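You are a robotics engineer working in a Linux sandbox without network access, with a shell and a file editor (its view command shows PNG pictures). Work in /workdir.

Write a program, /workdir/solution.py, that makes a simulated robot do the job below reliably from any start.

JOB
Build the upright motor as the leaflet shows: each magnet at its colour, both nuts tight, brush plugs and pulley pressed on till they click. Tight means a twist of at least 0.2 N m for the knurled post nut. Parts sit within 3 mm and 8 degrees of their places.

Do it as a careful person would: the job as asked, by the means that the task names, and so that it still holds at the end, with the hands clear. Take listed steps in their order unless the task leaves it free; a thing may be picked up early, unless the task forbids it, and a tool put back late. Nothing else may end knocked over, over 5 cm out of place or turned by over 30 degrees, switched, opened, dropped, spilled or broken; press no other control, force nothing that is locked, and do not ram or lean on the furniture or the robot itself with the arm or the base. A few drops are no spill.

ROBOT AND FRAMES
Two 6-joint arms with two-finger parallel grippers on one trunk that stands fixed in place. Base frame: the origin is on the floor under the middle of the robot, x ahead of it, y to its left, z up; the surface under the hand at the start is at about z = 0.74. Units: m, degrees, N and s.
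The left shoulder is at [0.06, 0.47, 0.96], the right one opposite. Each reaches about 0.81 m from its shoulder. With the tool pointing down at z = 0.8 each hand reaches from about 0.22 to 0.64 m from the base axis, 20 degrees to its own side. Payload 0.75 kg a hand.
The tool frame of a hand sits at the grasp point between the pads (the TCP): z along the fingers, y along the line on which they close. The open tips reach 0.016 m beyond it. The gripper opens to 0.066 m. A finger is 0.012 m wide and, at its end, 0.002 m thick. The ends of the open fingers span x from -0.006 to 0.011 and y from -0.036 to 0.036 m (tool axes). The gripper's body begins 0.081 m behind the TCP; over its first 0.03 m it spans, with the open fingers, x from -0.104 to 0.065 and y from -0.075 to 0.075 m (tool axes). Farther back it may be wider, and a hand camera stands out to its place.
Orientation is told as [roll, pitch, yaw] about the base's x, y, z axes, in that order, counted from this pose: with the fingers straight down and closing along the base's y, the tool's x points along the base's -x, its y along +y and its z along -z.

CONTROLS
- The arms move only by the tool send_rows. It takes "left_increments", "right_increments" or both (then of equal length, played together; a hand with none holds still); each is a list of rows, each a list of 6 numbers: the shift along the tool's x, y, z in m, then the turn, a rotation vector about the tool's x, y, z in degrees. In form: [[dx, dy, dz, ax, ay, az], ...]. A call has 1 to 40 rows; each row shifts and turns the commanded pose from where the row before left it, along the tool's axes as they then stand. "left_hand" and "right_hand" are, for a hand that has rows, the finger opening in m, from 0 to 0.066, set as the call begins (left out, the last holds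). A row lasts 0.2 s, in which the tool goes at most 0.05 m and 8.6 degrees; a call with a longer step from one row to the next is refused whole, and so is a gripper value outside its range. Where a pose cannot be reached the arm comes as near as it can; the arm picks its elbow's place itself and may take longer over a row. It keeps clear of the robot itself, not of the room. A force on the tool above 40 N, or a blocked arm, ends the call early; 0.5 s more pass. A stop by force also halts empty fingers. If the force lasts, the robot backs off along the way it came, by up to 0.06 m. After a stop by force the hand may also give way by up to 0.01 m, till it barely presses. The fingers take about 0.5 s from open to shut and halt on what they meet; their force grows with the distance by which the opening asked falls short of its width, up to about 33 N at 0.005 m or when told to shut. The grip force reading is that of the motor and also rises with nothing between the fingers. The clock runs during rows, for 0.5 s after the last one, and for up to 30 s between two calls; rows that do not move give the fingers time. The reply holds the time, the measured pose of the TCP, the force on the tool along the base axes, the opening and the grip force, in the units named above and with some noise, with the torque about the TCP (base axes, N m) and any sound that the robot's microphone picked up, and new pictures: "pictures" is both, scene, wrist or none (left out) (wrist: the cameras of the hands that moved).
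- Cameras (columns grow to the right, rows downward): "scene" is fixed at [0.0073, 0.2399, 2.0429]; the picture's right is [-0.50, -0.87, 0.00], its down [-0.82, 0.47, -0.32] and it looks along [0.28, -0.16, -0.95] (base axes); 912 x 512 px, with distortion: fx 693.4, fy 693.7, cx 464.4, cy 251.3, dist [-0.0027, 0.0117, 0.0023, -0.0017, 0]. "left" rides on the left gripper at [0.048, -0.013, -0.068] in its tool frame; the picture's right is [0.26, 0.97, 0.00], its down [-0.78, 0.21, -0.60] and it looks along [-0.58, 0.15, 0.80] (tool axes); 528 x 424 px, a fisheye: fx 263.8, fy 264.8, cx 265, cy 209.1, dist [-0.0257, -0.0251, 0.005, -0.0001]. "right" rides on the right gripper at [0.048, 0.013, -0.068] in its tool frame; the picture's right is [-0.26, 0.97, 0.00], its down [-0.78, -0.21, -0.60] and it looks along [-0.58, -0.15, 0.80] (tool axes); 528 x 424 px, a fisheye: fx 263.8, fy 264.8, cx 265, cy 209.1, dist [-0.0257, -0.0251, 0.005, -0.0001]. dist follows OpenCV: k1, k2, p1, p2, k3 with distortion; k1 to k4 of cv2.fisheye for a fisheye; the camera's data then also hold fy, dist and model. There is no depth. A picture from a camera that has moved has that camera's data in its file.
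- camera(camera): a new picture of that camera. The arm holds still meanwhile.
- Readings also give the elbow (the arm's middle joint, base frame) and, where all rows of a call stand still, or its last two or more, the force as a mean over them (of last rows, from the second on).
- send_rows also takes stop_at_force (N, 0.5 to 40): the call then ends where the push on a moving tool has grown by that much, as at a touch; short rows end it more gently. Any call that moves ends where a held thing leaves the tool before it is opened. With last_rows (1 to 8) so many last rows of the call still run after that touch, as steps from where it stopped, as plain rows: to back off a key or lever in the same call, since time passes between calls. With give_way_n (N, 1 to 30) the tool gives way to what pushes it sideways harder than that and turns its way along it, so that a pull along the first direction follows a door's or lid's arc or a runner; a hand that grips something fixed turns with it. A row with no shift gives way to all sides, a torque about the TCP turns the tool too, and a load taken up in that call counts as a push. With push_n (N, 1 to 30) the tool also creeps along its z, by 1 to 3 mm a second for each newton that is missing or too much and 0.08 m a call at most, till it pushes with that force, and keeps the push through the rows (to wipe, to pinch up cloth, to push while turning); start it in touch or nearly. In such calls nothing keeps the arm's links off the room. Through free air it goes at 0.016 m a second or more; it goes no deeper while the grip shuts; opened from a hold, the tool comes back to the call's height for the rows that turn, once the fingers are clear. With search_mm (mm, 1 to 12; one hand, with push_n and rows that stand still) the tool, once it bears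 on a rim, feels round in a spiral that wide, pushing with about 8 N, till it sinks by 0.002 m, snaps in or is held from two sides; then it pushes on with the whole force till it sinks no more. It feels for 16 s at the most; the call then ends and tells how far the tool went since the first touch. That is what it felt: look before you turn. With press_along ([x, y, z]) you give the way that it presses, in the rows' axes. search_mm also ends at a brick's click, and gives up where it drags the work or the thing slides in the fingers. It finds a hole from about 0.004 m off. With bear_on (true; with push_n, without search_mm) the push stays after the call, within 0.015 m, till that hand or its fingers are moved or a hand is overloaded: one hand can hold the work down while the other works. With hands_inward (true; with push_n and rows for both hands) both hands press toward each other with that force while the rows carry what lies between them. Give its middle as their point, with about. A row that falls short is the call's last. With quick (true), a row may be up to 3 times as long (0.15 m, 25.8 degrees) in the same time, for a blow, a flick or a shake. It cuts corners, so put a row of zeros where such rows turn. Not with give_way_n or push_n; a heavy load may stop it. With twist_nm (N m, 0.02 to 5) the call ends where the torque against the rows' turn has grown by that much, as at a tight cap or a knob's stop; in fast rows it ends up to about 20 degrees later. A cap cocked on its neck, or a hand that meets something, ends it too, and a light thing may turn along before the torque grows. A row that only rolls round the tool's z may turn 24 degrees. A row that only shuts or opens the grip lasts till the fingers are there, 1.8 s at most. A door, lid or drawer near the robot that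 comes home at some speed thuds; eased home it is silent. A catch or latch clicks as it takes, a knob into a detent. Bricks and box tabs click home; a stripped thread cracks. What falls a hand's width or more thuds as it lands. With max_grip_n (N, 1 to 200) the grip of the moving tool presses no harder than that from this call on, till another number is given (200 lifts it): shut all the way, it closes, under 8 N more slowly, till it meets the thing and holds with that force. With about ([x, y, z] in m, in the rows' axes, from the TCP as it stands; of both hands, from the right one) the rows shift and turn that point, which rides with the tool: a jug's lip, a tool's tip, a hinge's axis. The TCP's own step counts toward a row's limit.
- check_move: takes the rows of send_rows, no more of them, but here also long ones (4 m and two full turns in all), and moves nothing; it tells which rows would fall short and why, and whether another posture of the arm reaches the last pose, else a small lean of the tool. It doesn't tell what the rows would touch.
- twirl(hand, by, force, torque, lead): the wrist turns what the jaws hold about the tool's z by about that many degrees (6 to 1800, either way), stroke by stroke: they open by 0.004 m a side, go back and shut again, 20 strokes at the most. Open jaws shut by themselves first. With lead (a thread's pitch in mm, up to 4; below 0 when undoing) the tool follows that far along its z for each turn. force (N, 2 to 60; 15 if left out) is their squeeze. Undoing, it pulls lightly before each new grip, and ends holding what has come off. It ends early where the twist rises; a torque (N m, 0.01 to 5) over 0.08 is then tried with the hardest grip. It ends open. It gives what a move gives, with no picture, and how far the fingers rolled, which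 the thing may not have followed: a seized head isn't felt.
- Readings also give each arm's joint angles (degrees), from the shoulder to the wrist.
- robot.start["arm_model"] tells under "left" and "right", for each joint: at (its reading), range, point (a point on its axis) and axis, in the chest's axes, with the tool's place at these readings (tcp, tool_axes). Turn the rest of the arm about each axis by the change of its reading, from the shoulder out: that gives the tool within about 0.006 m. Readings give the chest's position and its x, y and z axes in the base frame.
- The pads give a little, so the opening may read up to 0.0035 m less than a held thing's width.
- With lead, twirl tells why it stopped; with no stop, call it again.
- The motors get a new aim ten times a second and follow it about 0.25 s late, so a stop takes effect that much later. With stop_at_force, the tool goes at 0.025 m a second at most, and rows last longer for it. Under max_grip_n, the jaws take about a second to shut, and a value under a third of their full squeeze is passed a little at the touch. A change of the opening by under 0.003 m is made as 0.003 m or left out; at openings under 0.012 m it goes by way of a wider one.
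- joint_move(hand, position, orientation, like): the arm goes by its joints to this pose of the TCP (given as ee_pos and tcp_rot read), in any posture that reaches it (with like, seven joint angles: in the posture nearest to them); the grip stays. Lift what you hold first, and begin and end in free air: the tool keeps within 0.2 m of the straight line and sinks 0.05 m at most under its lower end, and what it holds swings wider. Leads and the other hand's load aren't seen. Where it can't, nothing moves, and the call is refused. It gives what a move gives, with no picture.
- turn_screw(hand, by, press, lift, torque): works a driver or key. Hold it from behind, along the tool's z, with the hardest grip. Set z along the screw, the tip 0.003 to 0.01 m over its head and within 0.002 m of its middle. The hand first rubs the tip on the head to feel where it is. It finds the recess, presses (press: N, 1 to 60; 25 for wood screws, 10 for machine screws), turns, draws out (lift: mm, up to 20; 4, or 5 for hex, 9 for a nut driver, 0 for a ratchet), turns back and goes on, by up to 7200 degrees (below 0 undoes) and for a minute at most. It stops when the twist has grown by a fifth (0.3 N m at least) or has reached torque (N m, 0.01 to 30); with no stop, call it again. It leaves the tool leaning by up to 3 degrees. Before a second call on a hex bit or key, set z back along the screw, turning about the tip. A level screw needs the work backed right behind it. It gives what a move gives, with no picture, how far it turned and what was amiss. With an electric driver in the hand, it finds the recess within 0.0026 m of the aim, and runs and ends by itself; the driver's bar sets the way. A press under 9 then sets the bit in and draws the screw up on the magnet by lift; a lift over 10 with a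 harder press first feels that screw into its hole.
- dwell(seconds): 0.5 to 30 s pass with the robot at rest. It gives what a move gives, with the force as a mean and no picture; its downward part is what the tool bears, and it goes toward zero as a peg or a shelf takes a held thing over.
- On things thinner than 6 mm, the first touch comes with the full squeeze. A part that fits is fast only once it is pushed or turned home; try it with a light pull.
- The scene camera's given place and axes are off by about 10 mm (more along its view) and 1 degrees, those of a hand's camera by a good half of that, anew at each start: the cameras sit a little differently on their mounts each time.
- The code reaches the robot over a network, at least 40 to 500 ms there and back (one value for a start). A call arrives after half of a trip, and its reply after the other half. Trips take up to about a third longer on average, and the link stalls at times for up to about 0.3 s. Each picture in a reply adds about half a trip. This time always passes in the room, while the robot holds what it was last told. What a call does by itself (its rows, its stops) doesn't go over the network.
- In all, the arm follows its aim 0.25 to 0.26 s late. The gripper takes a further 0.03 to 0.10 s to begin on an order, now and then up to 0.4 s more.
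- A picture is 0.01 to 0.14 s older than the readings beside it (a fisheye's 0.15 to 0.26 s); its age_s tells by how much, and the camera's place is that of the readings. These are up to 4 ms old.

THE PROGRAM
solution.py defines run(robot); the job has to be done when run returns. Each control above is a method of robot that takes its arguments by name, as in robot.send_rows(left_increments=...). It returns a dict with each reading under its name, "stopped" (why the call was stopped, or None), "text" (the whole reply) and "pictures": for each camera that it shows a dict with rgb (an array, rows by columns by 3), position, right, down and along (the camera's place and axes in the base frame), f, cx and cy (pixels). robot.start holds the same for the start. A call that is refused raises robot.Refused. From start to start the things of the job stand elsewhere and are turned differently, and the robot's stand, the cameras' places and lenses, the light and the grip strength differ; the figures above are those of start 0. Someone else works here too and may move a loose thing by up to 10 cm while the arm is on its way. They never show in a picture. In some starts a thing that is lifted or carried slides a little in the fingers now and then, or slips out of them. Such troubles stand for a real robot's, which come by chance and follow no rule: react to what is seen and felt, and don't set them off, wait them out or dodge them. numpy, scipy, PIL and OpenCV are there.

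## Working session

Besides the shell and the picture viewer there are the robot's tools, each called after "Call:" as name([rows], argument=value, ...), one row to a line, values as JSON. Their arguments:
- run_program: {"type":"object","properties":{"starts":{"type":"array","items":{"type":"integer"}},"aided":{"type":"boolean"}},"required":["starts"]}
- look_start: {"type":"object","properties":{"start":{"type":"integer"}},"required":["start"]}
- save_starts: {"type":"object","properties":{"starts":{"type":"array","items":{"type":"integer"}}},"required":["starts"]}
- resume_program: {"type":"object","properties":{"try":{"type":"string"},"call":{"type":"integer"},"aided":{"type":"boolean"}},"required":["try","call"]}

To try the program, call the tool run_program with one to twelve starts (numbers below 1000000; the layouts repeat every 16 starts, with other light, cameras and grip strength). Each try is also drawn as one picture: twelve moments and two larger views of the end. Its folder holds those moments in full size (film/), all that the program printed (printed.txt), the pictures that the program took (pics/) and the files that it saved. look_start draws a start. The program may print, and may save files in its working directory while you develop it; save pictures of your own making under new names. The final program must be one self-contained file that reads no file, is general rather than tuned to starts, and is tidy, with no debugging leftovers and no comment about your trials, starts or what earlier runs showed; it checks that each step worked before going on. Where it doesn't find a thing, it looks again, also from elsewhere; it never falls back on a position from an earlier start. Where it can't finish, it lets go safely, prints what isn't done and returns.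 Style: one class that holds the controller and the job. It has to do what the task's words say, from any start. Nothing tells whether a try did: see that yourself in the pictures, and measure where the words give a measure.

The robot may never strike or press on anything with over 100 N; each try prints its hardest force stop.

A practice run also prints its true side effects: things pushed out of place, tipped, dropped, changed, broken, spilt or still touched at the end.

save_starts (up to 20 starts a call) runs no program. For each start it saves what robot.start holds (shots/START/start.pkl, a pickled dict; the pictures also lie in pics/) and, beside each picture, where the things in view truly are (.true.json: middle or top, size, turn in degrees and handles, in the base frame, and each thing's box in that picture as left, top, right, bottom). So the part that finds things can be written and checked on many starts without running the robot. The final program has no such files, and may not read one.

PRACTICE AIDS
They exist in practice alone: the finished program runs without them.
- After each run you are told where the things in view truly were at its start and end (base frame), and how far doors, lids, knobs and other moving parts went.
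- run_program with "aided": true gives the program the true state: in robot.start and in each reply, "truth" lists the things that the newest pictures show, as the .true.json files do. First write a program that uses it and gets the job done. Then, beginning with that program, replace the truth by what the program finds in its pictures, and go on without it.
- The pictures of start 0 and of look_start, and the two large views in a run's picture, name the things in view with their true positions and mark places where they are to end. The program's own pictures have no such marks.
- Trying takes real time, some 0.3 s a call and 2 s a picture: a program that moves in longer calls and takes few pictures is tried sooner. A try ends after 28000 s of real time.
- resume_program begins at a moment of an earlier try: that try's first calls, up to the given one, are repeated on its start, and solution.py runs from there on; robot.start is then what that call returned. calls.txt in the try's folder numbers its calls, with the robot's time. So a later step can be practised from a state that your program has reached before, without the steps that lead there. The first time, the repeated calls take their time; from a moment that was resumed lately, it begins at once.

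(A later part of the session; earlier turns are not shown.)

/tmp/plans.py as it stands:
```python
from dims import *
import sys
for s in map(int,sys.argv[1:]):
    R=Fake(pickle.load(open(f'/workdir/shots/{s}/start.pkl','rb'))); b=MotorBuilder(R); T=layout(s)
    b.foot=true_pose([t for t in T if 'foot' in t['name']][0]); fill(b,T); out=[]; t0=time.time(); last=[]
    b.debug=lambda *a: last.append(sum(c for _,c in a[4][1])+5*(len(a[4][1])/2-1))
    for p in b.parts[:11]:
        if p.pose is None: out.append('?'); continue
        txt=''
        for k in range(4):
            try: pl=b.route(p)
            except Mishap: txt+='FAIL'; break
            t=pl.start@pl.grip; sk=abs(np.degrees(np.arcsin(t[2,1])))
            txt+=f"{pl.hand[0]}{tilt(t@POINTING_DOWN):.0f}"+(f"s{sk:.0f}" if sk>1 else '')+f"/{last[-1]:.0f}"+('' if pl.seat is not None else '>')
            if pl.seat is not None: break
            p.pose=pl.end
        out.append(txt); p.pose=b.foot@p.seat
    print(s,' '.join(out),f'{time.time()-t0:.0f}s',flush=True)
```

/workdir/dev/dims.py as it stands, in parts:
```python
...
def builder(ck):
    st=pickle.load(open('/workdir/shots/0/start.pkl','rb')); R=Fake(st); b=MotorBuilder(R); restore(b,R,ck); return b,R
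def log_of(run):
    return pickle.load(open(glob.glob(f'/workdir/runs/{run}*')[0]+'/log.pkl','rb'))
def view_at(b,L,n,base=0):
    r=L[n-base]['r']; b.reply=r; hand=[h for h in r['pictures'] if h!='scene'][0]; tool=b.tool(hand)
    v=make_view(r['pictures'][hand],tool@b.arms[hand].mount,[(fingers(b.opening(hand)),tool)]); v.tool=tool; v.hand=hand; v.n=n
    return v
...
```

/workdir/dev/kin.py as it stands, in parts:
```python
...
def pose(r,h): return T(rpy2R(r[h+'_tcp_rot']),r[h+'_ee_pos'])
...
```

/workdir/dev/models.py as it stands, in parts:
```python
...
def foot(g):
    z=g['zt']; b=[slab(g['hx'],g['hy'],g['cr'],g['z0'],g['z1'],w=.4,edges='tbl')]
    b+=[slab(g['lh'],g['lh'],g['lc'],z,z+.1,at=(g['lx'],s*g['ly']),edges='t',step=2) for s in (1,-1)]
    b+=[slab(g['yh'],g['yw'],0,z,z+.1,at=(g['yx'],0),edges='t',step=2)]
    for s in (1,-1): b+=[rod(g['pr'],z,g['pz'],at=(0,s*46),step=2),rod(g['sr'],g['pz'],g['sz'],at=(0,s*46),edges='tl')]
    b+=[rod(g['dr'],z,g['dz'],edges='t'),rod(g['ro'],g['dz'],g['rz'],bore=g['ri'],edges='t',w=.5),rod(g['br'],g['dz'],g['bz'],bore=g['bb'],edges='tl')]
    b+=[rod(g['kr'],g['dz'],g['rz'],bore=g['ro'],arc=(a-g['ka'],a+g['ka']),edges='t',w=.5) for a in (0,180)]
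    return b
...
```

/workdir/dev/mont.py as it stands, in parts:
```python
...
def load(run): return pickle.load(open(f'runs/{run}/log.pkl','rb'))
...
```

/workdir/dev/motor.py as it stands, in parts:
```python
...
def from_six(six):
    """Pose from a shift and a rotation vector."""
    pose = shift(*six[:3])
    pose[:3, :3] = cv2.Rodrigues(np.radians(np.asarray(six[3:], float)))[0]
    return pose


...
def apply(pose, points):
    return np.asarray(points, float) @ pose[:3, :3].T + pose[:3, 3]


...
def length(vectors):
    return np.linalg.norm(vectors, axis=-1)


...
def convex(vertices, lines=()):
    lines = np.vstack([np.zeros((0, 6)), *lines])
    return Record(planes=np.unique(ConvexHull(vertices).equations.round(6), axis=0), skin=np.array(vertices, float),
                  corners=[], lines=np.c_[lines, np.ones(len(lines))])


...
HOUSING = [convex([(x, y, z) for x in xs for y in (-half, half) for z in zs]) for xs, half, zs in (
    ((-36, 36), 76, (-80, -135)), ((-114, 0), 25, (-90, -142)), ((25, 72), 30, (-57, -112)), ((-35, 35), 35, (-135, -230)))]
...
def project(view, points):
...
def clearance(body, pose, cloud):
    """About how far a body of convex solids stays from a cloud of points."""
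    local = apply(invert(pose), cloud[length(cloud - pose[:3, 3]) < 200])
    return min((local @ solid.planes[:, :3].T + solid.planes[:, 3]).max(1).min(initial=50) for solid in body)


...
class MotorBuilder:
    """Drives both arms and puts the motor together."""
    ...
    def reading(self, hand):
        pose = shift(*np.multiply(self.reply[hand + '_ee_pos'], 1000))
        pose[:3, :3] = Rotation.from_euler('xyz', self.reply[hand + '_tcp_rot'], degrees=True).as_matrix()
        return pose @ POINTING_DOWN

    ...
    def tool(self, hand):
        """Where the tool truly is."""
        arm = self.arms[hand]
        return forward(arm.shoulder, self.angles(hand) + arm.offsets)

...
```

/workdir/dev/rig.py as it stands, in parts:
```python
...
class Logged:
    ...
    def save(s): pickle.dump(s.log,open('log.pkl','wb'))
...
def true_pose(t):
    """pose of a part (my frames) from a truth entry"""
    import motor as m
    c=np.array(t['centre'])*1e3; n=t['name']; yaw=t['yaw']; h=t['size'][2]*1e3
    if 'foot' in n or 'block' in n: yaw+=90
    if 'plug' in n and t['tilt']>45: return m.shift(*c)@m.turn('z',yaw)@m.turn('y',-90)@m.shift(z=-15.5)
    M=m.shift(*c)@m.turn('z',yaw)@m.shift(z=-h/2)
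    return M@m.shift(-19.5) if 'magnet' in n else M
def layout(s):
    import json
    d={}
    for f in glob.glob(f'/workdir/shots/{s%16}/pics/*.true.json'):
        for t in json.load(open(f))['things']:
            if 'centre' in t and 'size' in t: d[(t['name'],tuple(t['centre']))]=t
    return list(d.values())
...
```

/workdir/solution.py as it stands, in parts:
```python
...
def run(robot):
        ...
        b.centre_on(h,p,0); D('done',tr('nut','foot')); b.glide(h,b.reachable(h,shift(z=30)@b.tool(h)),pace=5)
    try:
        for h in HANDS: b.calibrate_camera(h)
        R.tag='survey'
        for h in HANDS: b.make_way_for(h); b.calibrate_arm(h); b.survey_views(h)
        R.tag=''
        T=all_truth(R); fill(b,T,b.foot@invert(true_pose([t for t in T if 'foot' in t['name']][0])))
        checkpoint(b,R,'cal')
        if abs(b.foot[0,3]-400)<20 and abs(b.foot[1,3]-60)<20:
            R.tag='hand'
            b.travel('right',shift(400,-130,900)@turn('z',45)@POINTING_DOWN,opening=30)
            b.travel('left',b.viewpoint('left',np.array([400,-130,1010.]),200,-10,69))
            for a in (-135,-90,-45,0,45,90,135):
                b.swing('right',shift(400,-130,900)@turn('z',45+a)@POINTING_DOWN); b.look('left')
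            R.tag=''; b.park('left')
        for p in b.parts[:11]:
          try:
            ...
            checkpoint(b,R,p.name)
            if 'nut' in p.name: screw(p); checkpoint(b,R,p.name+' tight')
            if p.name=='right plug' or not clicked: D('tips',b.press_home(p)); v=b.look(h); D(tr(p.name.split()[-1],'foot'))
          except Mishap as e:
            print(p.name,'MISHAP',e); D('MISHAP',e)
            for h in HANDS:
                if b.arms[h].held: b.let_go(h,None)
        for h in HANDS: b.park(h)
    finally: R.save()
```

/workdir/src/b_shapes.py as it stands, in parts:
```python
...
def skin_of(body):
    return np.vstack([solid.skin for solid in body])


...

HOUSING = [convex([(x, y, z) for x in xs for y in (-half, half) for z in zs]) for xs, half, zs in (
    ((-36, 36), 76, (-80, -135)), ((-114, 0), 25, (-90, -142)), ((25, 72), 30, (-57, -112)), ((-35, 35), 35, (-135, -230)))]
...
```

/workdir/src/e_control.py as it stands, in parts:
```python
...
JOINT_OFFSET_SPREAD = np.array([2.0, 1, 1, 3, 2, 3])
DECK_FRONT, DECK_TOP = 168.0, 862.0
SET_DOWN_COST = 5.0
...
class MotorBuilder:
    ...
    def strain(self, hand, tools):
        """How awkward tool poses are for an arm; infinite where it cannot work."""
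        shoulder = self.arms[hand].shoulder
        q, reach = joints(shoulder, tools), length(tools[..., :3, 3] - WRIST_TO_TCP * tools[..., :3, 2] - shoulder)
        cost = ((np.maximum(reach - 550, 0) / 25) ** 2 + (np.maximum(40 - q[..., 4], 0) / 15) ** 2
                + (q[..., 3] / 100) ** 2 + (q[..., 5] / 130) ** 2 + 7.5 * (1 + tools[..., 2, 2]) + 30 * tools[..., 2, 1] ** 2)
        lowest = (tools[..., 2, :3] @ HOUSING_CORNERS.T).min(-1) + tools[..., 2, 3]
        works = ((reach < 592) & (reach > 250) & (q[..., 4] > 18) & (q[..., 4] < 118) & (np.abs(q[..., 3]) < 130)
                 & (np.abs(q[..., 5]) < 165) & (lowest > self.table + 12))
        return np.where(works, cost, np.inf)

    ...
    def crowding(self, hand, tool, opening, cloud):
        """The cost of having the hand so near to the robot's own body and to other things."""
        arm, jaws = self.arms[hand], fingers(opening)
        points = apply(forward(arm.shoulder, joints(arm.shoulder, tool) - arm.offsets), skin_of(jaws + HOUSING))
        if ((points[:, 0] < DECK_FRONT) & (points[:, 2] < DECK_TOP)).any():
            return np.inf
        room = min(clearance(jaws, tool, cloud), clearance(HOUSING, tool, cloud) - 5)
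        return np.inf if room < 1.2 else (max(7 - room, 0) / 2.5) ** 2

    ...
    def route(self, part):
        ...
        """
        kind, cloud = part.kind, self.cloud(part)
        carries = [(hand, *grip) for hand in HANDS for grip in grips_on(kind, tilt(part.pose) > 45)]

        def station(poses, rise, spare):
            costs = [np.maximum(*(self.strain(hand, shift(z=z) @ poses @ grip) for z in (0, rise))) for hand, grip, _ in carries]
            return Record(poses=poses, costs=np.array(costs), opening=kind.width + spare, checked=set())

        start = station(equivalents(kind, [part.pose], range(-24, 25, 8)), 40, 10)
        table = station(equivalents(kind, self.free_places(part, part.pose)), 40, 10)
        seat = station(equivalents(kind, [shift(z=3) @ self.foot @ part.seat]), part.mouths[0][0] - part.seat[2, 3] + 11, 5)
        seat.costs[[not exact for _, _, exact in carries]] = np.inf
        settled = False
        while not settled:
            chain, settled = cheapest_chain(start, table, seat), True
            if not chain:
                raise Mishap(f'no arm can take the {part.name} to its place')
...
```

Call:
run_program(starts=[0,6], aided=true)

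```text
start 0: the program crashed; ended at 131 s after 57 calls; force stops 0; side effects: none; picture: runs/025_start0/film.png
truly, at the start (base frame, m): steel yoke ring middle [0.431, 0.235, 0.756], turned 164.0 degrees; red magnet middle [0.285, 0.132, 0.759], turned 174.0 degrees; blue magnet middle [0.29, 0.217, 0.759], turned -110.0 degrees; copper armature middle [0.4, -0.154, 0.789], turned 65.0 degrees; white thrust collar middle [0.383, -0.1, 0.744], turned -161.0 degrees; brown bearing bridge middle [0.582, 0.254, 0.744], turned -86.0 degrees; knurled post nut middle [0.24, -0.024, 0.746], turned -50.0 degrees; knurled post nut middle [0.289, -0.122, 0.746], turned 43.0 degrees; black brush plug middle [0.552, 0.074, 0.746], turned 16.0 degrees; black brush plug middle [0.405, -0.055, 0.746], turned 123.0 degrees; yellow drive pulley middle [0.454, -0.106, 0.746], turned -49.0 degrees; motor foot middle [0.4, 0.06, 0.786], turned -90.0 degrees; blue mailer right inner wall middle [0.377, 0.386, 0.741], turned to 0.0 degrees (shut 90.0, open 0.0); drilled parts block middle [0.535, -0.04, 0.751], turned -90.0 degrees; blue mailer right wall top middle [0.377, 0.42, 0.741], turned to 0.0 degrees (shut 90.0, open 0.0); blue mailer right outer wall middle [0.377, 0.455, 0.741], turned to 0.0 degrees (shut 90.0, open 0.0)
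truly, at the end (base frame, m): steel yoke ring middle [0.431, 0.235, 0.756], turned 164.0 degrees; red magnet middle [0.285, 0.132, 0.759], turned 174.0 degrees; blue magnet middle [0.29, 0.217, 0.759], turned -110.0 degrees; copper armature middle [0.4, -0.154, 0.789], turned 65.0 degrees; white thrust collar middle [0.383, -0.1, 0.744], turned -161.0 degrees; brown bearing bridge middle [0.582, 0.254, 0.744], turned -86.0 degrees; knurled post nut middle [0.24, -0.024, 0.746], turned -50.0 degrees; knurled post nut middle [0.289, -0.122, 0.746], turned 43.0 degrees; black brush plug middle [0.552, 0.074, 0.746], turned 16.0 degrees; black brush plug middle [0.405, -0.055, 0.746], turned 123.0 degrees; yellow drive pulley middle [0.454, -0.106, 0.746], turned -49.0 degrees; drilled parts block middle [0.535, -0.04, 0.751], turned -90.0 degrees; motor foot middle [0.4, 0.06, 0.786], turned -90.0 degrees; blue mailer right front ear middle [0.285, 0.463, 0.741], turned to -0.0 degrees (shut 90.0, open 0.0); blue mailer right wall top middle [0.377, 0.42, 0.741], turned to 0.0 degrees (shut 90.0, open 0.0); blue mailer right inner wall middle [0.377, 0.386, 0.741], turned to 0.0 degrees (shut 90.0, open 0.0)
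truly, parts that move: blue mailer right inner wall turns from 90 (shut) to 0 (open) degrees: 0 at the start, 0 to 0 on the way, 0 at the end; blue mailer right wall top turns from 90 (shut) to 0 (open) degrees: 0 at the start, 0 to 0 on the way, 0 at the end; blue mailer right outer wall turns from 90 (shut) to 0 (open) degrees: 0 at the start, 0 to 0 on the way, 0 at the end; blue mailer right front ear turns from 90 (shut) to 0 (open) degrees: -0 at the start, -0 to -0 on the way, -0 at the end; blue mailer right back ear turns from 90 (shut) to 0 (open) degrees: 0 at the start, 0 to 0 on the way, 0 at the end; blue mailer right lid wing turns from 90 (shut) to 0 (open) degrees: 0 at the start, 0 to 0 on the way, 0 at the end
Traceback (most recent call last):
  File "solution.py", line 46, in run
    pl=b.route(p); h=pl.hand; b.pick(p,pl)
  File "/workdir/dev/motor.py", line 896, in route
    self.debug('route', None, None, None, (part.name, [(carries[c][0][0], round(stop.costs[c, p].min(), 1)) for stop, c, p in chain]))
    ~~~~~~~~~~^^^^^^^^^^^^^^^^^^^^^^^^^^^^^^^^^^^^^^^^^^^^^^^^^^^^^^^^^^^^^^^^^^^^^^^^^^^^^^^^^^^^^^^^^^^^^^^^^^^^^^^^^^^^^^^^^^^^^^^^
  File "/workdir/dev/rig.py", line 48, in debug
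    n=len(R.log)-1+R.base; line=f"{n} {tag} "+(f"sup {found.support:.2f} n {found.seen:.0f} " if found is not None else '')+(' '.join(str(np.round(x,2)) for x in info) if isinstance(info,tuple) else str(info))
                                                                                                                             ~~~~~~~~^^^^^^^^^^^^^^^^^^^^^^^^^^^^^^^^^^
  File "/workdir/dev/rig.py", line 48, in <genexpr>
    n=len(R.log)-1+R.base; line=f"{n} {tag} "+(f"sup {found.support:.2f} n {found.seen:.0f} " if found is not None else '')+(' '.join(str(np.round(x,2)) for x in info) if isinstance(info,tuple) else str(info))
                                                                                                                                          ~~~~~~~~^^^^^
numpy._core._exceptions._UFuncNoLoopError: ufunc 'multiply' did not contain a loop with signature matching types (dtype('<U4'), dtype('float64')) -> None

start 6: the program crashed; ended at 82 s after 38 calls; force stops 0; side effects: none; picture: runs/025_start6/film.png
truly, at the start (base frame, m): steel yoke ring middle [0.375, 0.202, 0.756], turned 168.0 degrees; red magnet middle [0.296, 0.258, 0.759], turned 122.0 degrees; blue magnet middle [0.421, 0.132, 0.759], turned 69.0 degrees; copper armature middle [0.36, -0.117, 0.789], turned 151.0 degrees; white thrust collar middle [0.515, 0.066, 0.744], turned -172.0 degrees; brown bearing bridge middle [0.523, 0.164, 0.744], turned -3.0 degrees; knurled post nut middle [0.245, 0.004, 0.746], turned -140.0 degrees; knurled post nut middle [0.284, -0.075, 0.746], turned -77.0 degrees; black brush plug middle [0.413, -0.095, 0.746], turned 73.0 degrees; black brush plug middle [0.453, -0.175, 0.746], turned 152.0 degrees; yellow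 drive pulley middle [0.38, -0.207, 0.746], turned -143.0 degrees; motor foot middle [0.4, 0.01, 0.786], turned -90.0 degrees; blue mailer right inner wall middle [0.377, 0.336, 0.741], turned to 0.0 degrees (shut 90.0, open 0.0); blue mailer right wall top middle [0.377, 0.37, 0.741], turned to 0.0 degrees (shut 90.0, open 0.0); blue mailer right outer wall middle [0.377, 0.405, 0.741], turned to 0.0 degrees (shut 90.0, open 0.0); drilled parts block middle [0.535, -0.09, 0.751], turned -90.0 degrees
truly, at the end (base frame, m): steel yoke ring middle [0.375, 0.202, 0.756], turned 168.0 degrees; red magnet middle [0.296, 0.258, 0.759], turned 122.0 degrees; blue magnet middle [0.421, 0.132, 0.759], turned 69.0 degrees; copper armature middle [0.36, -0.117, 0.789], turned 151.0 degrees; white thrust collar middle [0.515, 0.066, 0.744], turned -172.0 degrees; brown bearing bridge middle [0.523, 0.164, 0.744], turned -3.0 degrees; knurled post nut middle [0.245, 0.004, 0.746], turned -140.0 degrees; knurled post nut middle [0.284, -0.075, 0.746], turned -77.0 degrees; black brush plug middle [0.413, -0.095, 0.746], turned 73.0 degrees; black brush plug middle [0.453, -0.175, 0.746], turned 152.0 degrees; yellow drive pulley middle [0.38, -0.207, 0.746], turned -143.0 degrees; drilled parts block middle [0.535, -0.09, 0.751], turned -90.0 degrees; blue mailer right front ear middle [0.285, 0.413, 0.741], turned to -0.0 degrees (shut 90.0, open 0.0); blue mailer right outer wall middle [0.377, 0.405, 0.741], turned to 0.0 degrees (shut 90.0, open 0.0); blue mailer right wall top middle [0.377, 0.37, 0.741], turned to 0.0 degrees (shut 90.0, open 0.0); blue mailer right inner wall middle [0.377, 0.336, 0.741], turned to 0.0 degrees (shut 90.0, open 0.0)
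truly, parts that move: blue mailer right inner wall turns from 90 (shut) to 0 (open) degrees: 0 at the start, 0 to 0 on the way, 0 at the end; blue mailer right wall top turns from 90 (shut) to 0 (open) degrees: 0 at the start, 0 to 0 on the way, 0 at the end; blue mailer right outer wall turns from 90 (shut) to 0 (open) degrees: 0 at the start, 0 to 0 on the way, 0 at the end; blue mailer right back ear turns from 90 (shut) to 0 (open) degrees: 0 at the start, 0 to 0 on the way, 0 at the end; blue mailer right front ear turns from 90 (shut) to 0 (open) degrees: -0 at the start, -0 to -0 on the way, -0 at the end; blue mailer right lid wing turns from 90 (shut) to 0 (open) degrees: 0 at the start, 0 to 0 on the way, 0 at the end; blue mailer front wall turns from 90 (shut) to 0 (open) degrees: 0 at the start, 0 to 0 on the way, 0 at the end
Traceback (most recent call last):
  File "solution.py", line 46, in run
    pl=b.route(p); h=pl.hand; b.pick(p,pl)
  File "/workdir/dev/motor.py", line 896, in route
    self.debug('route', None, None, None, (part.name, [(carries[c][0][0], round(stop.costs[c, p].min(), 1)) for stop, c, p in chain]))
    ~~~~~~~~~~^^^^^^^^^^^^^^^^^^^^^^^^^^^^^^^^^^^^^^^^^^^^^^^^^^^^^^^^^^^^^^^^^^^^^^^^^^^^^^^^^^^^^^^^^^^^^^^^^^^^^^^^^^^^^^^^^^^^^^^^
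  File "/workdir/dev/rig.py", line 48, in debug
    n=len(R.log)-1+R.base; line=f"{n} {tag} "+(f"sup {found.support:.2f} n {found.seen:.0f} " if found is not None else '')+(' '.join(str(np.round(x,2)) for x in info) if isinstance(info,tuple) else str(info))
                                                                                                                             ~~~~~~~~^^^^^^^^^^^^^^^^^^^^^^^^^^^^^^^^^^
  File "/workdir/dev/rig.py", line 48, in <genexpr>
    n=len(R.log)-1+R.base; line=f"{n} {tag} "+(f"sup {found.support:.2f} n {found.seen:.0f} " if found is not None else '')+(' '.join(str(np.round(x,2)) for x in info) if isinstance(info,tuple) else str(info))
                                                                                                                                          ~~~~~~~~^^^^^
numpy._core._exceptions._UFuncNoLoopError: ufunc 'multiply' did not contain a loop with signature matching types (dtype('<U4'), dtype('float64')) -> None
```

```bash
cd /workdir && sed -i "s/str(np.round(x,2)) for x in info/str(x if isinstance(x,(str,list,bool)) else np.round(x,2)) for x in info/" dev/rig.py && cat > dev/fake.py <<'E'
"""kinematic stand-in for the robot, to catch Python errors: ./py dev/fake.py START"""
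from rig import *
import motor as m, sys, runpy, tempfile
class Ideal:
    class Refused(Exception): pass
    def __init__(s,n):
        s.start=pickle.load(open(f'/workdir/shots/{n}/start.pkl','rb')); s.start['truth']=layout(n); s.b=m.MotorBuilder(s); s.pose={h:s.b.reading(h) for h in m.HANDS}; s.w={h:.066 for h in m.HANDS}; s.t=0; s.n=0; s.twists=0
    def send_rows(s,**k):
        r=dict(s.start); r['stopped']=None; r['text']='x'; s.n+=1
        for h in m.HANDS:
            rows=k.get(h+'_increments')
            if rows is not None:
                assert 1<=len(rows)<=40,len(rows); s.t+=.2*len(rows)+.8
                for row in rows:
                    row=np.array(row,float); assert m.length(row[:3])<=.05 and (m.length(row[3:])<=8.6 or (not row[:5].any() and abs(row[5])<=24)),row
                    s.pose[h]=s.pose[h]@m.from_six(row*[1e3,1e3,1e3,1,1,1])
                    if m.length(m.apply(s.pose[h],[0,0,-m.WRIST_TO_TCP])-s.b.arms[h].shoulder)>602: print('REACH',s.n)
            if h+'_hand' in k: assert 0<=k[h+'_hand']<=.066; s.w[h]=k[h+'_hand'] or .058
            r[h+'_ee_pos']=s.pose[h][:3,3]/1e3; r[h+'_tcp_rot']=m.Rotation.from_matrix((s.pose[h]@m.POINTING_DOWN)[:3,:3]).as_euler('xyz',degrees=True); r[h+'_gripper_width']=s.w[h]
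        if 'twist_nm' in k:
            s.twists+=1
            if s.twists%3==0: r['stopped']='twist'
        return r
if __name__=='__main__':
    n=int(sys.argv[1]); R=Ideal(n); foot=true_pose([t for t in layout(n) if 'foot' in t['name']][0])
    ok=lambda pose:m.Record(pose=pose,support=.9,seen=200.)
    m.fit=lambda views,body,pose,*a,**k:ok(pose); m.search=lambda views,body,poses,*a,**k:[poses[len(poses)//2]]; m.spot_foot=lambda *a:ok(foot)
    m.locate_camera=lambda picture,nominal,opening:ok(nominal)
    os.chdir(tempfile.mkdtemp()); Logged.save=lambda s:None; import rig; rig.overlay=lambda *a,**k:np.zeros((8,8,3),np.uint8)
    runpy.run_path('/workdir/solution.py')['run'](R); print('calls',R.n,'time',round(R.t),os.getcwd())
E
./py dev/fake.py 0 2>&1 | tail -8; cat > /tmp/hand.py <<'E'
from dims import *
b,R=builder('/workdir/runs/025_start0/ck_cal.pkl'); L=log_of('025_start0'); ims=[]
for n,l in enumerate(L):
    if l['tag']=='hand' and l['kw'].get('pictures'):
        v=view_at(b,L,n); t=b.tool('right'); im=cv2.resize(v.lens['rgb'][:,:,::-1],None,fx=1.5,fy=1.5,interpolation=cv2.INTER_CUBIC); im=(255*(im/255.)**.55).astype(np.uint8)
        for s in HOUSING[:3]:
            V=s.skin
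            for i in range(8):
                for j in range(i):
                    if (np.abs(V[i]-V[j])>0).sum()==1:
                        uv=project(v,apply(t,np.linspace(V[i],V[j],8)))*1.5+.25; cv2.polylines(im,[uv.astype(np.int32)],False,(0,255,0),1)
        ims.append(cv2.rotate(im,cv2.ROTATE_180)[0:480,130:660])
ims.append(ims[0]*0); cv2.imwrite('v/a.png',np.vstack([np.hstack(ims[:4]),np.hstack(ims[4:8])]))
E
./py /tmp/hand.py
```

```text
calls 575 time 1416 /tmp/tmp5k8xi372
```

View /workdir/v/a.png

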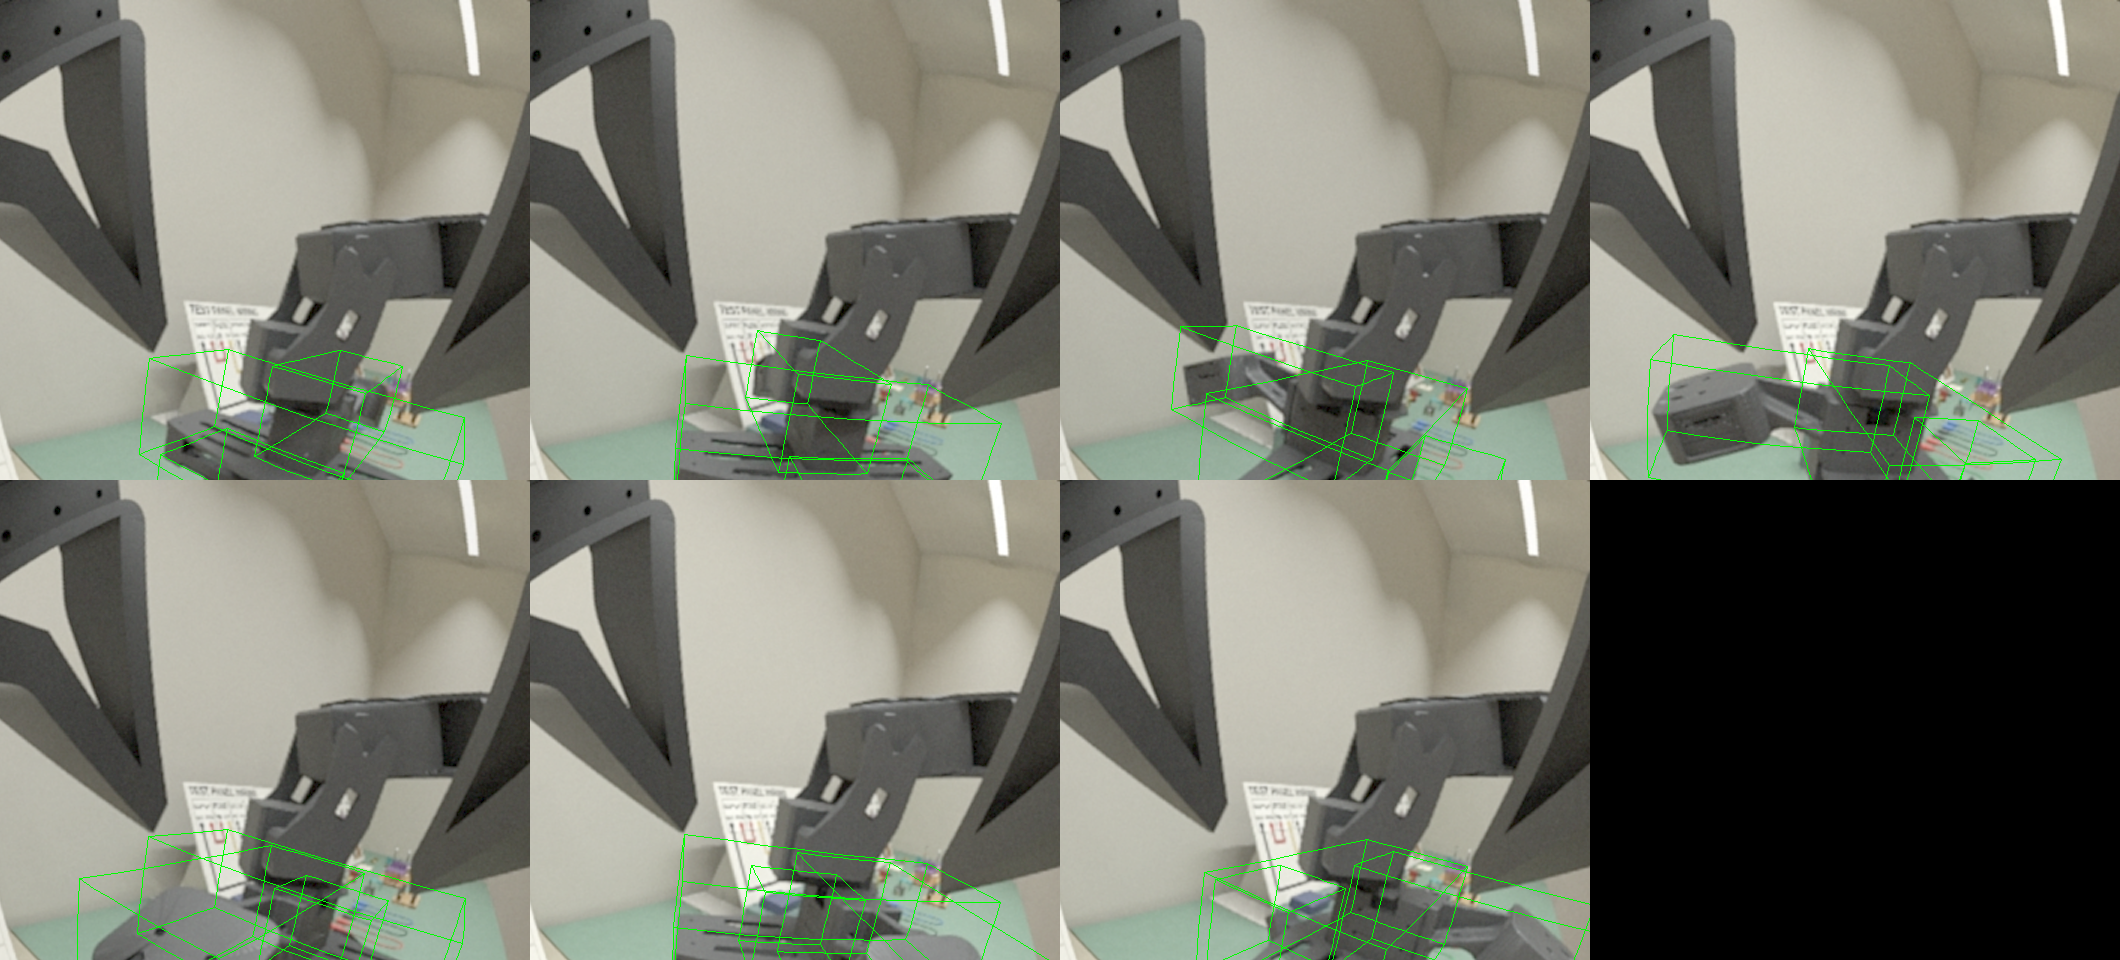

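```bash
cd /workdir && cat > /tmp/hand.py <<'E'
from dims import *
b,R=builder('/workdir/runs/025_start0/ck_cal.pkl'); L=log_of('025_start0'); ims=[]
H=[convex([(x, y, z) for x in xs for y in ys for z in zs]) for xs, ys, zs in (((-30, 30), (-75,75), (-81, -92)), ((-106, -62), (-22,22), (-95, -130)), ((35, 65), (0,26), (-62, -92)))]
for n,l in enumerate(L):
    if l['tag']=='hand' and l['kw'].get('pictures'):
        v=view_at(b,L,n); t=b.tool('right'); im=cv2.resize(v.lens['rgb'][:,:,::-1],None,fx=2,fy=2,interpolation=cv2.INTER_CUBIC); im=(255*(im/255.)**.55).astype(np.uint8)
        for s in H:
            V=s.skin
            for i in range(8):
                for j in range(i):
                    if (np.abs(V[i]-V[j])>0).sum()==1:
                        uv=project(v,apply(t,np.linspace(V[i],V[j],8)))*2+.5; cv2.polylines(im,[uv.astype(np.int32)],False,(0,255,0),1)
        ims.append(cv2.rotate(im,cv2.ROTATE_180)[470:848,280:880])
ims=[ims[i] for i in (0,1,2,3,5,6)]; cv2.imwrite('v/a.png',np.vstack([np.hstack(ims[:3]),np.hstack(ims[3:6])]))
E
./py /tmp/hand.py
```

```text
(no output)
```

View /workdir/v/a.png

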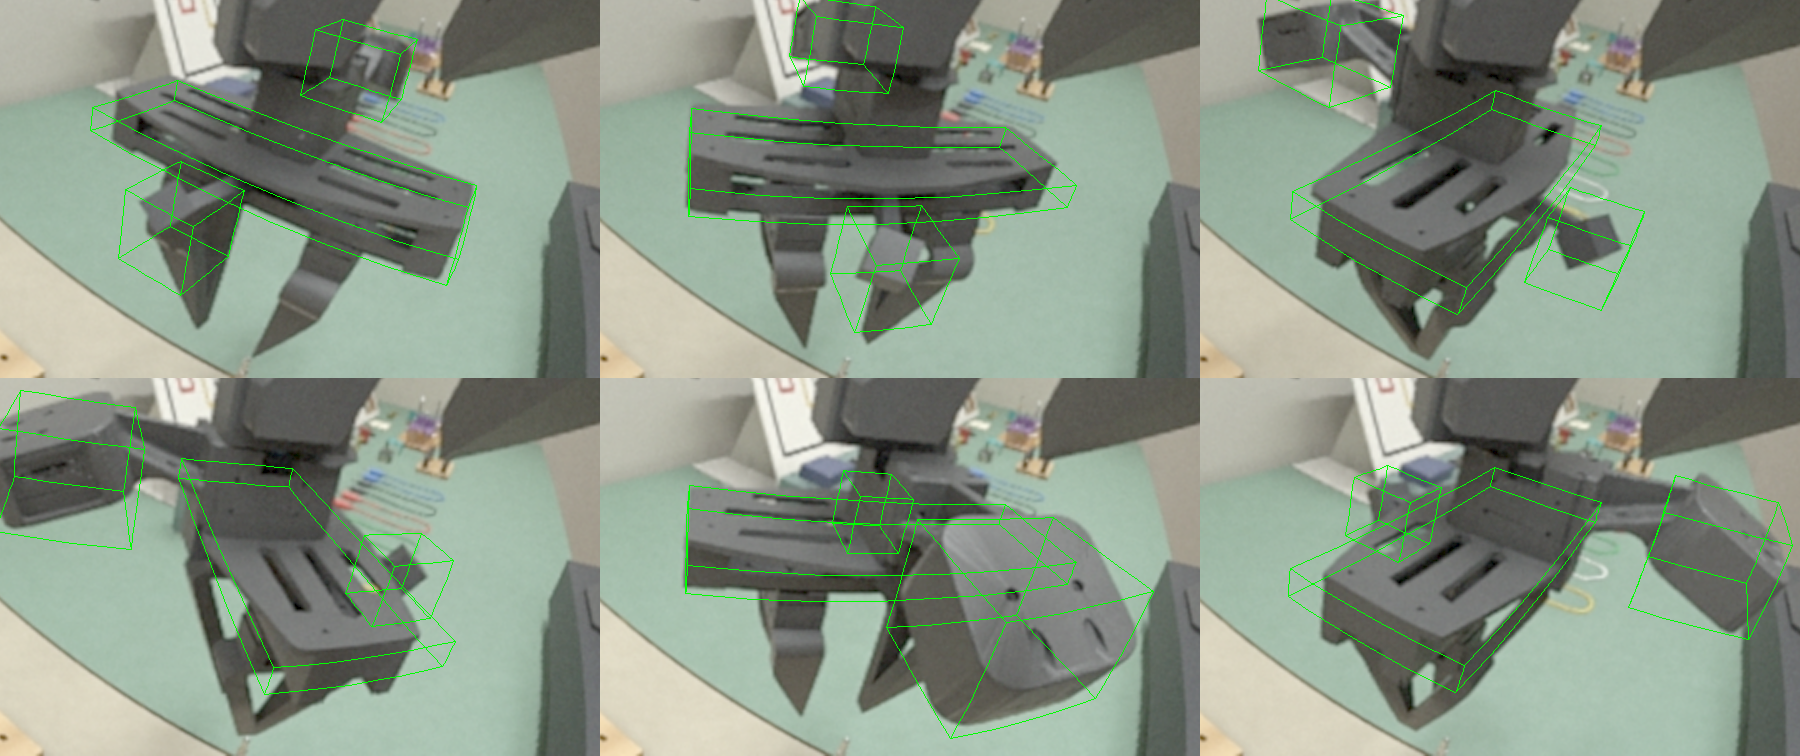

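```bash
cd /workdir && python3 - <<'E'
p='src/b_shapes.py'; s=open(p).read()
i=s.index("HOUSING = [convex("); j=s.index("HOUSING_CORNERS")
s=s[:i]+'''HOUSING = [convex([(x, side * y, z) for x, y, z in corners for side in (1, -1)]) for corners in (
    [(side * x, y, z) for side in (1, -1) for x, y in ((23, 75), (34, 20)) for z in (-75, -95)],
    [(-20, 15, -100), (-103, 23, -93), (-113, 23, -120), (-70, 23, -140), (-20, 15, -135)],
    [(30, 25, -72), (52, 25, -65), (64, 25, -76), (60, 25, -90), (30, 25, -90)],
    [(x, 32, z) for x in (-30, 30) for z in (-95, -230)])]
'''+s[j:]
open(p,'w').write(s)
p='src/e_control.py'; s=open(p).read()
s=s.replace("clearance(HOUSING, tool, cloud) - 5","clearance(HOUSING, tool, cloud) - 4").replace("lowest > self.table + 12","lowest > self.table + 10")
s=s.replace("skin_of(jaws + HOUSING))\n        if ((points[:, 0] < DECK_FRONT)","skin_of(jaws + HOUSING))\n        if ((points[:, 0] < DECK_FRONT + 5)")
s=s.replace("DECK_FRONT + 5","DECK_FRONT").replace("168.0, 862.0","173.0, 866.0")
s=s.replace("range(-24, 25, 8)), 40, 10)","range(-32, 33, 8)), 40, 8)")
open(p,'w').write(s)
s=open('solution.py').read()
i=s.index("        if abs(b.foot[0,3]-400)"); j=s.index("        for p in b.parts[:11]")
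s=s[:i]+s[j:]
s=s.replace("    finally: R.save()","    except Exception: print(traceback.format_exc()[-500:])\n    finally: R.save()")
open('solution.py','w').write(s)
E
./build; (timeout 550 ./py /tmp/plans.py 0 1 2 3 4 5 6 7 > /tmp/p1.txt 2>&1 & timeout 550 ./py /tmp/plans.py 8 9 10 11 12 13 14 15 > /tmp/p2.txt 2>&1; wait); cat /tmp/p1.txt /tmp/p2.txt; ./py dev/fake.py 6
```

```text
0 l0/0 l0/2 l0/2 r20/2 r20/4 l5/0 l0/0 r10/2 l21s8/13>r40/6 r40/8 r25/2 4s
1 l20/2 l15/7 l25/9 l30/3 l25/5 l25/4 l20/3 r15/3 r31s8/10 r46s8/11 r30/3 3s
2 l5/0 l0/2 l0/2 l35/4 l0/1 l0/0 l0/0 l15/2 l8s8/16>l50/8 r41s8/9 r5/5>l0/0 4s
3 l5/0 l5/9 l5/3 l5/0 l5/2 l10/1 l10/1 l20/3 FAIL r10/13>l40/7 l30/4 4s
4 l5/0 l0/2 l0/2 l0/0 l15/2 l20/2 l0/0 l10/1 r45/10 r16s16/16>l40/7 l25/2 4s
5 l5/0 l0/2 l5/4 l10/0 l25/5 l10/1 r10/6>l0/0 l15/2 r40/6 r10/13>l40/7 r30/4 4s
6 l5/0 l0/2 l10/4 r10/1 l15/2 l10/0 l0/0 r5/0 r41s8/8 r41s8/8 r15/1 3s
7 r0/0 r5/4 r15/5 r0/0 r30/6 l30/4 r0/0 r5/0 r21s8/14>r40/6 r10/12>l40/6 r0/0 4s
8 l15/1 l10/4 r20/6 r0/0 r0/1 l20/2 r10/2 r0/0 l10/13>r40/7 r50s8/10 r5/0 4s
9 r15/1 r20/6 r0/3 r0/0 r0/1 l40/7 r5/1 r0/0 r16s16/14>r40/6 r50/8 r5/0 3s
10 l20/1 l0/2 l10/4 r10/1 l5/2 l10/0 l20/2 r5/0 r10/12>r40/6 r21s8/14>l40/7 r15/1 4s
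11 l30/3 l0/2 l5/4 l10/0 l5/2 l10/1 l0/0 l25/3 r13s8/12>r40/6 r41s8/9 l10/0 3s
12 l25/2 l20/7 r5/3 l25/2 r10/3 r35/18>l30/4 r15/2 r0/0 r21s8/15>r40/6 r0/12>l40/7 r10/1 4s
13 l5/0 l0/3 l5/4 l10/0 l10/2 l10s10/10>l10/1 l0/0 l20/2 l25s16/19>l40/8 r38s24/22 l35/5 5s
14 r15/1 l0/7>r0/2 r10/4 r25/2 r0/1 l30/4 r0/0 r5/0 r5/1 r40/9 r0/0 3s
15 l5/0 l0/2 l5/3 r30/3 l5/2 l10/1 l0/0 l20/3 l21s8/15>r40/6 r19s16/16>l40/7 r30/3 4s
calls 540 time 1287 /tmp/tmpt43vedv3
```

Call:
run_program(starts=[0,6], aided=true)

```text
start 0: the program ran to its end; ended at 1672 s after 712 calls; force stops 2, the hardest at 42 N; side effects: none; picture: runs/026_start0/film.png
truly, at the start (base frame, m): steel yoke ring middle [0.431, 0.235, 0.756], turned 164.0 degrees; red magnet middle [0.285, 0.132, 0.759], turned 174.0 degrees; blue magnet middle [0.29, 0.217, 0.759], turned -110.0 degrees; copper armature middle [0.4, -0.154, 0.789], turned 65.0 degrees; white thrust collar middle [0.383, -0.1, 0.744], turned -161.0 degrees; brown bearing bridge middle [0.582, 0.254, 0.744], turned -86.0 degrees; knurled post nut middle [0.24, -0.024, 0.746], turned -50.0 degrees; knurled post nut middle [0.289, -0.122, 0.746], turned 43.0 degrees; black brush plug middle [0.552, 0.074, 0.746], turned 16.0 degrees; black brush plug middle [0.405, -0.055, 0.746], turned 123.0 degrees; yellow drive pulley middle [0.454, -0.106, 0.746], turned -49.0 degrees; motor foot middle [0.4, 0.06, 0.786], turned -90.0 degrees; blue mailer right inner wall middle [0.377, 0.386, 0.741], turned to 0.0 degrees (shut 90.0, open 0.0); drilled parts block middle [0.535, -0.04, 0.751], turned -90.0 degrees; blue mailer right wall top middle [0.377, 0.42, 0.741], turned to 0.0 degrees (shut 90.0, open 0.0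); blue mailer right outer wall middle [0.377, 0.455, 0.741], turned to 0.0 degrees (shut 90.0, open 0.0)
truly, at the end (base frame, m): steel yoke ring middle [0.316, 0.056, 0.763], turned 124.0 degrees; red magnet middle [0.338, 0.168, 0.746], turned -21.0 degrees; blue magnet middle [0.387, 0.022, 0.776], turned -84.0 degrees; copper armature middle [0.388, 0.05, 0.804], turned 49.0 degrees; brown bearing bridge middle [0.387, 0.05, 0.819], turned -86.0 degrees; knurled post nut middle [0.385, 0.096, 0.829], turned -61.0 degrees; knurled post nut middle [0.39, 0.004, 0.829], turned 94.0 degrees; black brush plug middle [0.386, 0.065, 0.822], turned 122.0 degrees; black brush plug middle [0.388, 0.036, 0.822], turned -99.0 degrees; yellow drive pulley middle [0.388, 0.05, 0.846], turned -57.0 degrees; blue mailer right front ear middle [0.285, 0.463, 0.741], turned to -0.0 degrees (shut 90.0, open 0.0); blue mailer right wall top middle [0.377, 0.42, 0.741], turned to 0.0 degrees (shut 90.0, open 0.0); blue mailer right inner wall middle [0.377, 0.386, 0.741], turned to 0.0 degrees (shut 90.0, open 0.0); blue mailer right outer wall middle [0.377, 0.455, 0.741], turned to 0.0 degrees (shut 90.0, open 0.0); blue mailer right back ear middle [0.469, 0.463, 0.741], turned to 0.0 degrees (shut 90.0, open 0.0); blue mailer front wall middle [0.284, 0.595, 0.741], turned to 0.0 degrees (shut 90.0, open 0.0)
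truly, parts that move: blue mailer right inner wall turns from 90 (shut) to 0 (open) degrees: 0 at the start, 0 to 0 on the way, 0 at the end; blue mailer right wall top turns from 90 (shut) to 0 (open) degrees: 0 at the start, 0 to 0 on the way, 0 at the end; blue mailer right outer wall turns from 90 (shut) to 0 (open) degrees: 0 at the start, 0 to 0 on the way, 0 at the end; blue mailer right front ear turns from 90 (shut) to 0 (open) degrees: -0 at the start, -0 to -0 on the way, -0 at the end; blue mailer right back ear turns from 90 (shut) to 0 (open) degrees: 0 at the start, 0 to 0 on the way, 0 at the end; blue mailer right lid wing turns from 90 (shut) to 0 (open) degrees: 0 at the start, 0 to 0 on the way, 0 at the end; blue mailer front wall turns from 90 (shut) to 0 (open) degrees: 0 at the start, 0 to 0 on the way, 0 at the end
ring MISHAP the ring does not go in
red magnet MISHAP the red magnet slipped out of the fingers

start 6: the program ran to its end; ended at 1358 s after 560 calls; force stops 2, the hardest at 48 N; side effects: none; picture: runs/026_start6/film.png
truly, at the start (base frame, m): steel yoke ring middle [0.375, 0.202, 0.756], turned 168.0 degrees; red magnet middle [0.296, 0.258, 0.759], turned 122.0 degrees; blue magnet middle [0.421, 0.132, 0.759], turned 69.0 degrees; copper armature middle [0.36, -0.117, 0.789], turned 151.0 degrees; white thrust collar middle [0.515, 0.066, 0.744], turned -172.0 degrees; brown bearing bridge middle [0.523, 0.164, 0.744], turned -3.0 degrees; knurled post nut middle [0.245, 0.004, 0.746], turned -140.0 degrees; knurled post nut middle [0.284, -0.075, 0.746], turned -77.0 degrees; black brush plug middle [0.413, -0.095, 0.746], turned 73.0 degrees; black brush plug middle [0.453, -0.175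, 0.746], turned 152.0 degrees; yellow drive pulley middle [0.38, -0.207, 0.746], turned -143.0 degrees; motor foot middle [0.4, 0.01, 0.786], turned -90.0 degrees; blue mailer right inner wall middle [0.377, 0.336, 0.741], turned to 0.0 degrees (shut 90.0, open 0.0); blue mailer right wall top middle [0.377, 0.37, 0.741], turned to 0.0 degrees (shut 90.0, open 0.0); blue mailer right outer wall middle [0.377, 0.405, 0.741], turned to 0.0 degrees (shut 90.0, open 0.0); drilled parts block middle [0.535, -0.09, 0.751], turned -90.0 degrees
truly, at the end (base frame, m): steel yoke ring middle [0.399, 0.011, 0.77], turned 147.0 degrees; red magnet middle [0.399, 0.028, 0.776], turned 89.0 degrees; blue magnet middle [0.398, -0.008, 0.776], turned -91.0 degrees; copper armature middle [0.399, 0.01, 0.804], turned 163.0 degrees; white thrust collar middle [0.39, 0.015, 0.81], turned -176.0 degrees; brown bearing bridge middle [0.399, 0.01, 0.819], turned -90.0 degrees; knurled post nut middle [0.399, 0.056, 0.829], turned -156.0 degrees; knurled post nut middle [0.399, -0.036, 0.829], turned -16.0 degrees; black brush plug middle [0.428, -0.101, 0.746], turned -18.0 degrees; black brush plug middle [0.395, -0.014, 0.838], turned -76.0 degrees; yellow drive pulley middle [0.399, 0.01, 0.846], turned 180.0 degrees; blue mailer right front ear middle [0.285, 0.413, 0.741], turned to -0.0 degrees (shut 90.0, open 0.0); blue mailer right outer wall middle [0.377, 0.405, 0.741], turned to 0.0 degrees (shut 90.0, open 0.0); blue mailer right wall top middle [0.377, 0.37, 0.741], turned to 0.0 degrees (shut 90.0, open 0.0); blue mailer right inner wall middle [0.377, 0.336, 0.741], turned to 0.0 degrees (shut 90.0, open 0.0); blue mailer front wall middle [0.284, 0.545, 0.741],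 turned to 0.0 degrees (shut 90.0, open 0.0)
truly, parts that move: blue mailer right inner wall turns from 90 (shut) to 0 (open) degrees: 0 at the start, 0 to 0 on the way, 0 at the end; blue mailer right wall top turns from 90 (shut) to 0 (open) degrees: 0 at the start, 0 to 0 on the way, 0 at the end; blue mailer right outer wall turns from 90 (shut) to 0 (open) degrees: 0 at the start, 0 to 0 on the way, 0 at the end; blue mailer right back ear turns from 90 (shut) to 0 (open) degrees: 0 at the start, 0 to 0 on the way, 0 at the end; blue mailer right front ear turns from 90 (shut) to 0 (open) degrees: -0 at the start, -0 to -0 on the way, -0 at the end; blue mailer right lid wing turns from 90 (shut) to 0 (open) degrees: 0 at the start, 0 to 0 on the way, 0 at the end; blue mailer front wall turns from 90 (shut) to 0 (open) degrees: 0 at the start, 0 to 0 on the way, 0 at the end
left plug MISHAP the left plug slipped out of the fingers
right plug MISHAP the right plug does not go in
```

```bash
cd /workdir; sed 's/np.float64//g' runs/026_start0/debug.txt | awk '/ring ------/{f=1} /blue magnet ---/{f=0} f' | cut -c1-170 | awk '!/peck/ || (++n%4==0)'
```

```text
38 # ring ------
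38 route ring [('l', (0.0)), ('l', (0.0))]
41 rest sup 0.72 n 264 [ 1.58 -1.3  -1.74  0.    0.    0.  ]
43 rest sup 0.74 n 269 [ 0.24 -0.14  0.36  0.    0.    0.  ]
45 at grasp [-1.11  0.1  -0.17  0.02 -0.21  0.41]
46 shut 56.9 33.1
48 held sup 0.74 n 276 [ 0.09  0.35 -0.87 -0.51  0.67 -0.05]
53 held sup 0.86 n 276 [ 0.07 -0.01 -0.05  0.45  0.02 -0.01]
53 foot sup 0.73 n 466 [-0.06 -0.9   0.75  0.03  0.01 -0.15]
58 held sup 0.85 n 276 [-0.01 -0.01  0.02 -0.06  0.04  0.  ]
58 foot sup 0.72 n 462 [ 0.15  0.08  0.04 -0.   -0.    0.05]
62 peck 23.39 [ 0.6 -0.6] [ 0.26  0.51 -1.9 ] [-0.6, 0.2, 0.3]
66 peck 23.39 [-0.9  1.5] [-1.36  1.27 -1.76] [-0.7, 1.9, 2.6]
70 held sup 0.88 n 260 [-0.18  0.02 -0.07  0.21 -2.44  0.02]
72 peck 23.39 [0. 0.] [ 0.62 -0.81 11.71] [0.1, 0.9, 0.8]
76 peck 23.39 [-0.3  1.2] [ 0.25  1.14 13.22] [1.7, -1.5, 1.3]
80 peck 23.39 [-1.5  1.8] [-1.03  1.18 13.13] [0.3, -0.2, 0.8]
82 held sup 0.87 n 274 [-0.07 -0.01  0.06 -0.13 -0.11 -0.01]
86 peck 23.39 [-0.6  0.9] [-0.8   1.95 11.15] [0.0, 1.5, 0.5]
90 peck 23.39 [0.9 0.3] [ 0.82 -0.4  10.74] [1.0, -1.9, 0.4]
94 held sup 0.90 n 274 [ 0.04 -0.   -0.06  0.1   0.11  0.01]
96 peck 23.39 [0. 0.] [ 0.93 -2.35 12.56] [0.1, -0.3, -0.3]
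100 peck 23.39 [-0.6  0. ] [-0.49  0.79 12.93] [0.7, 0.4, 1.4]
104 peck 23.39 [-1.5  1.5] [-1.43  1.57 12.22] [-1.3, 1.2, 0.6]
106 held sup 0.85 n 274 [-0.08  0.01  0.12 -0.15 -0.16 -0.01]
106 # MISHAP the ring does not go in
108 # red magnet ------
108 route red magnet [('l', (0.2)), ('l', (0.1))]
110 rest sup 0.91 n 107 [ 1.26  0.64 -1.16  0.   -0.   -0.64]
112 rest sup 0.92 n 116 [ 0.37 -0.07 -0.96  0.   -0.    0.49]
114 at grasp [-0.53 -1.19 -0.41  0.02 -0.15  0.12]
115 shut 35.5 33.1
117 held sup 0.91 n 102 [-0.29 -1.44 -0.44 -0.19 -0.27 -0.13]
122 held sup 0.89 n 104 [ 0.03 -0.03  0.38  0.16 -0.13  4.69]
122 foot sup 0.69 n 362 [-0.03  0.07 -0.58 -0.01 -0.03  0.04]
127 unsettled [ 1.14  0.57 -0.34  0.24  0.14 -0.01]
128 held sup 0.85 n 105 [0.   0.1  0.02 0.03 0.2  0.42]
128 foot sup 0.68 n 384 [-0.22 -0.24  0.03  0.    0.01  0.01]
130 stopped stopped in row 5 (left hand): the held thing left the tool; the commanded pose is now the measured one
130 # MISHAP the red magnet slipped out of the fingers
```

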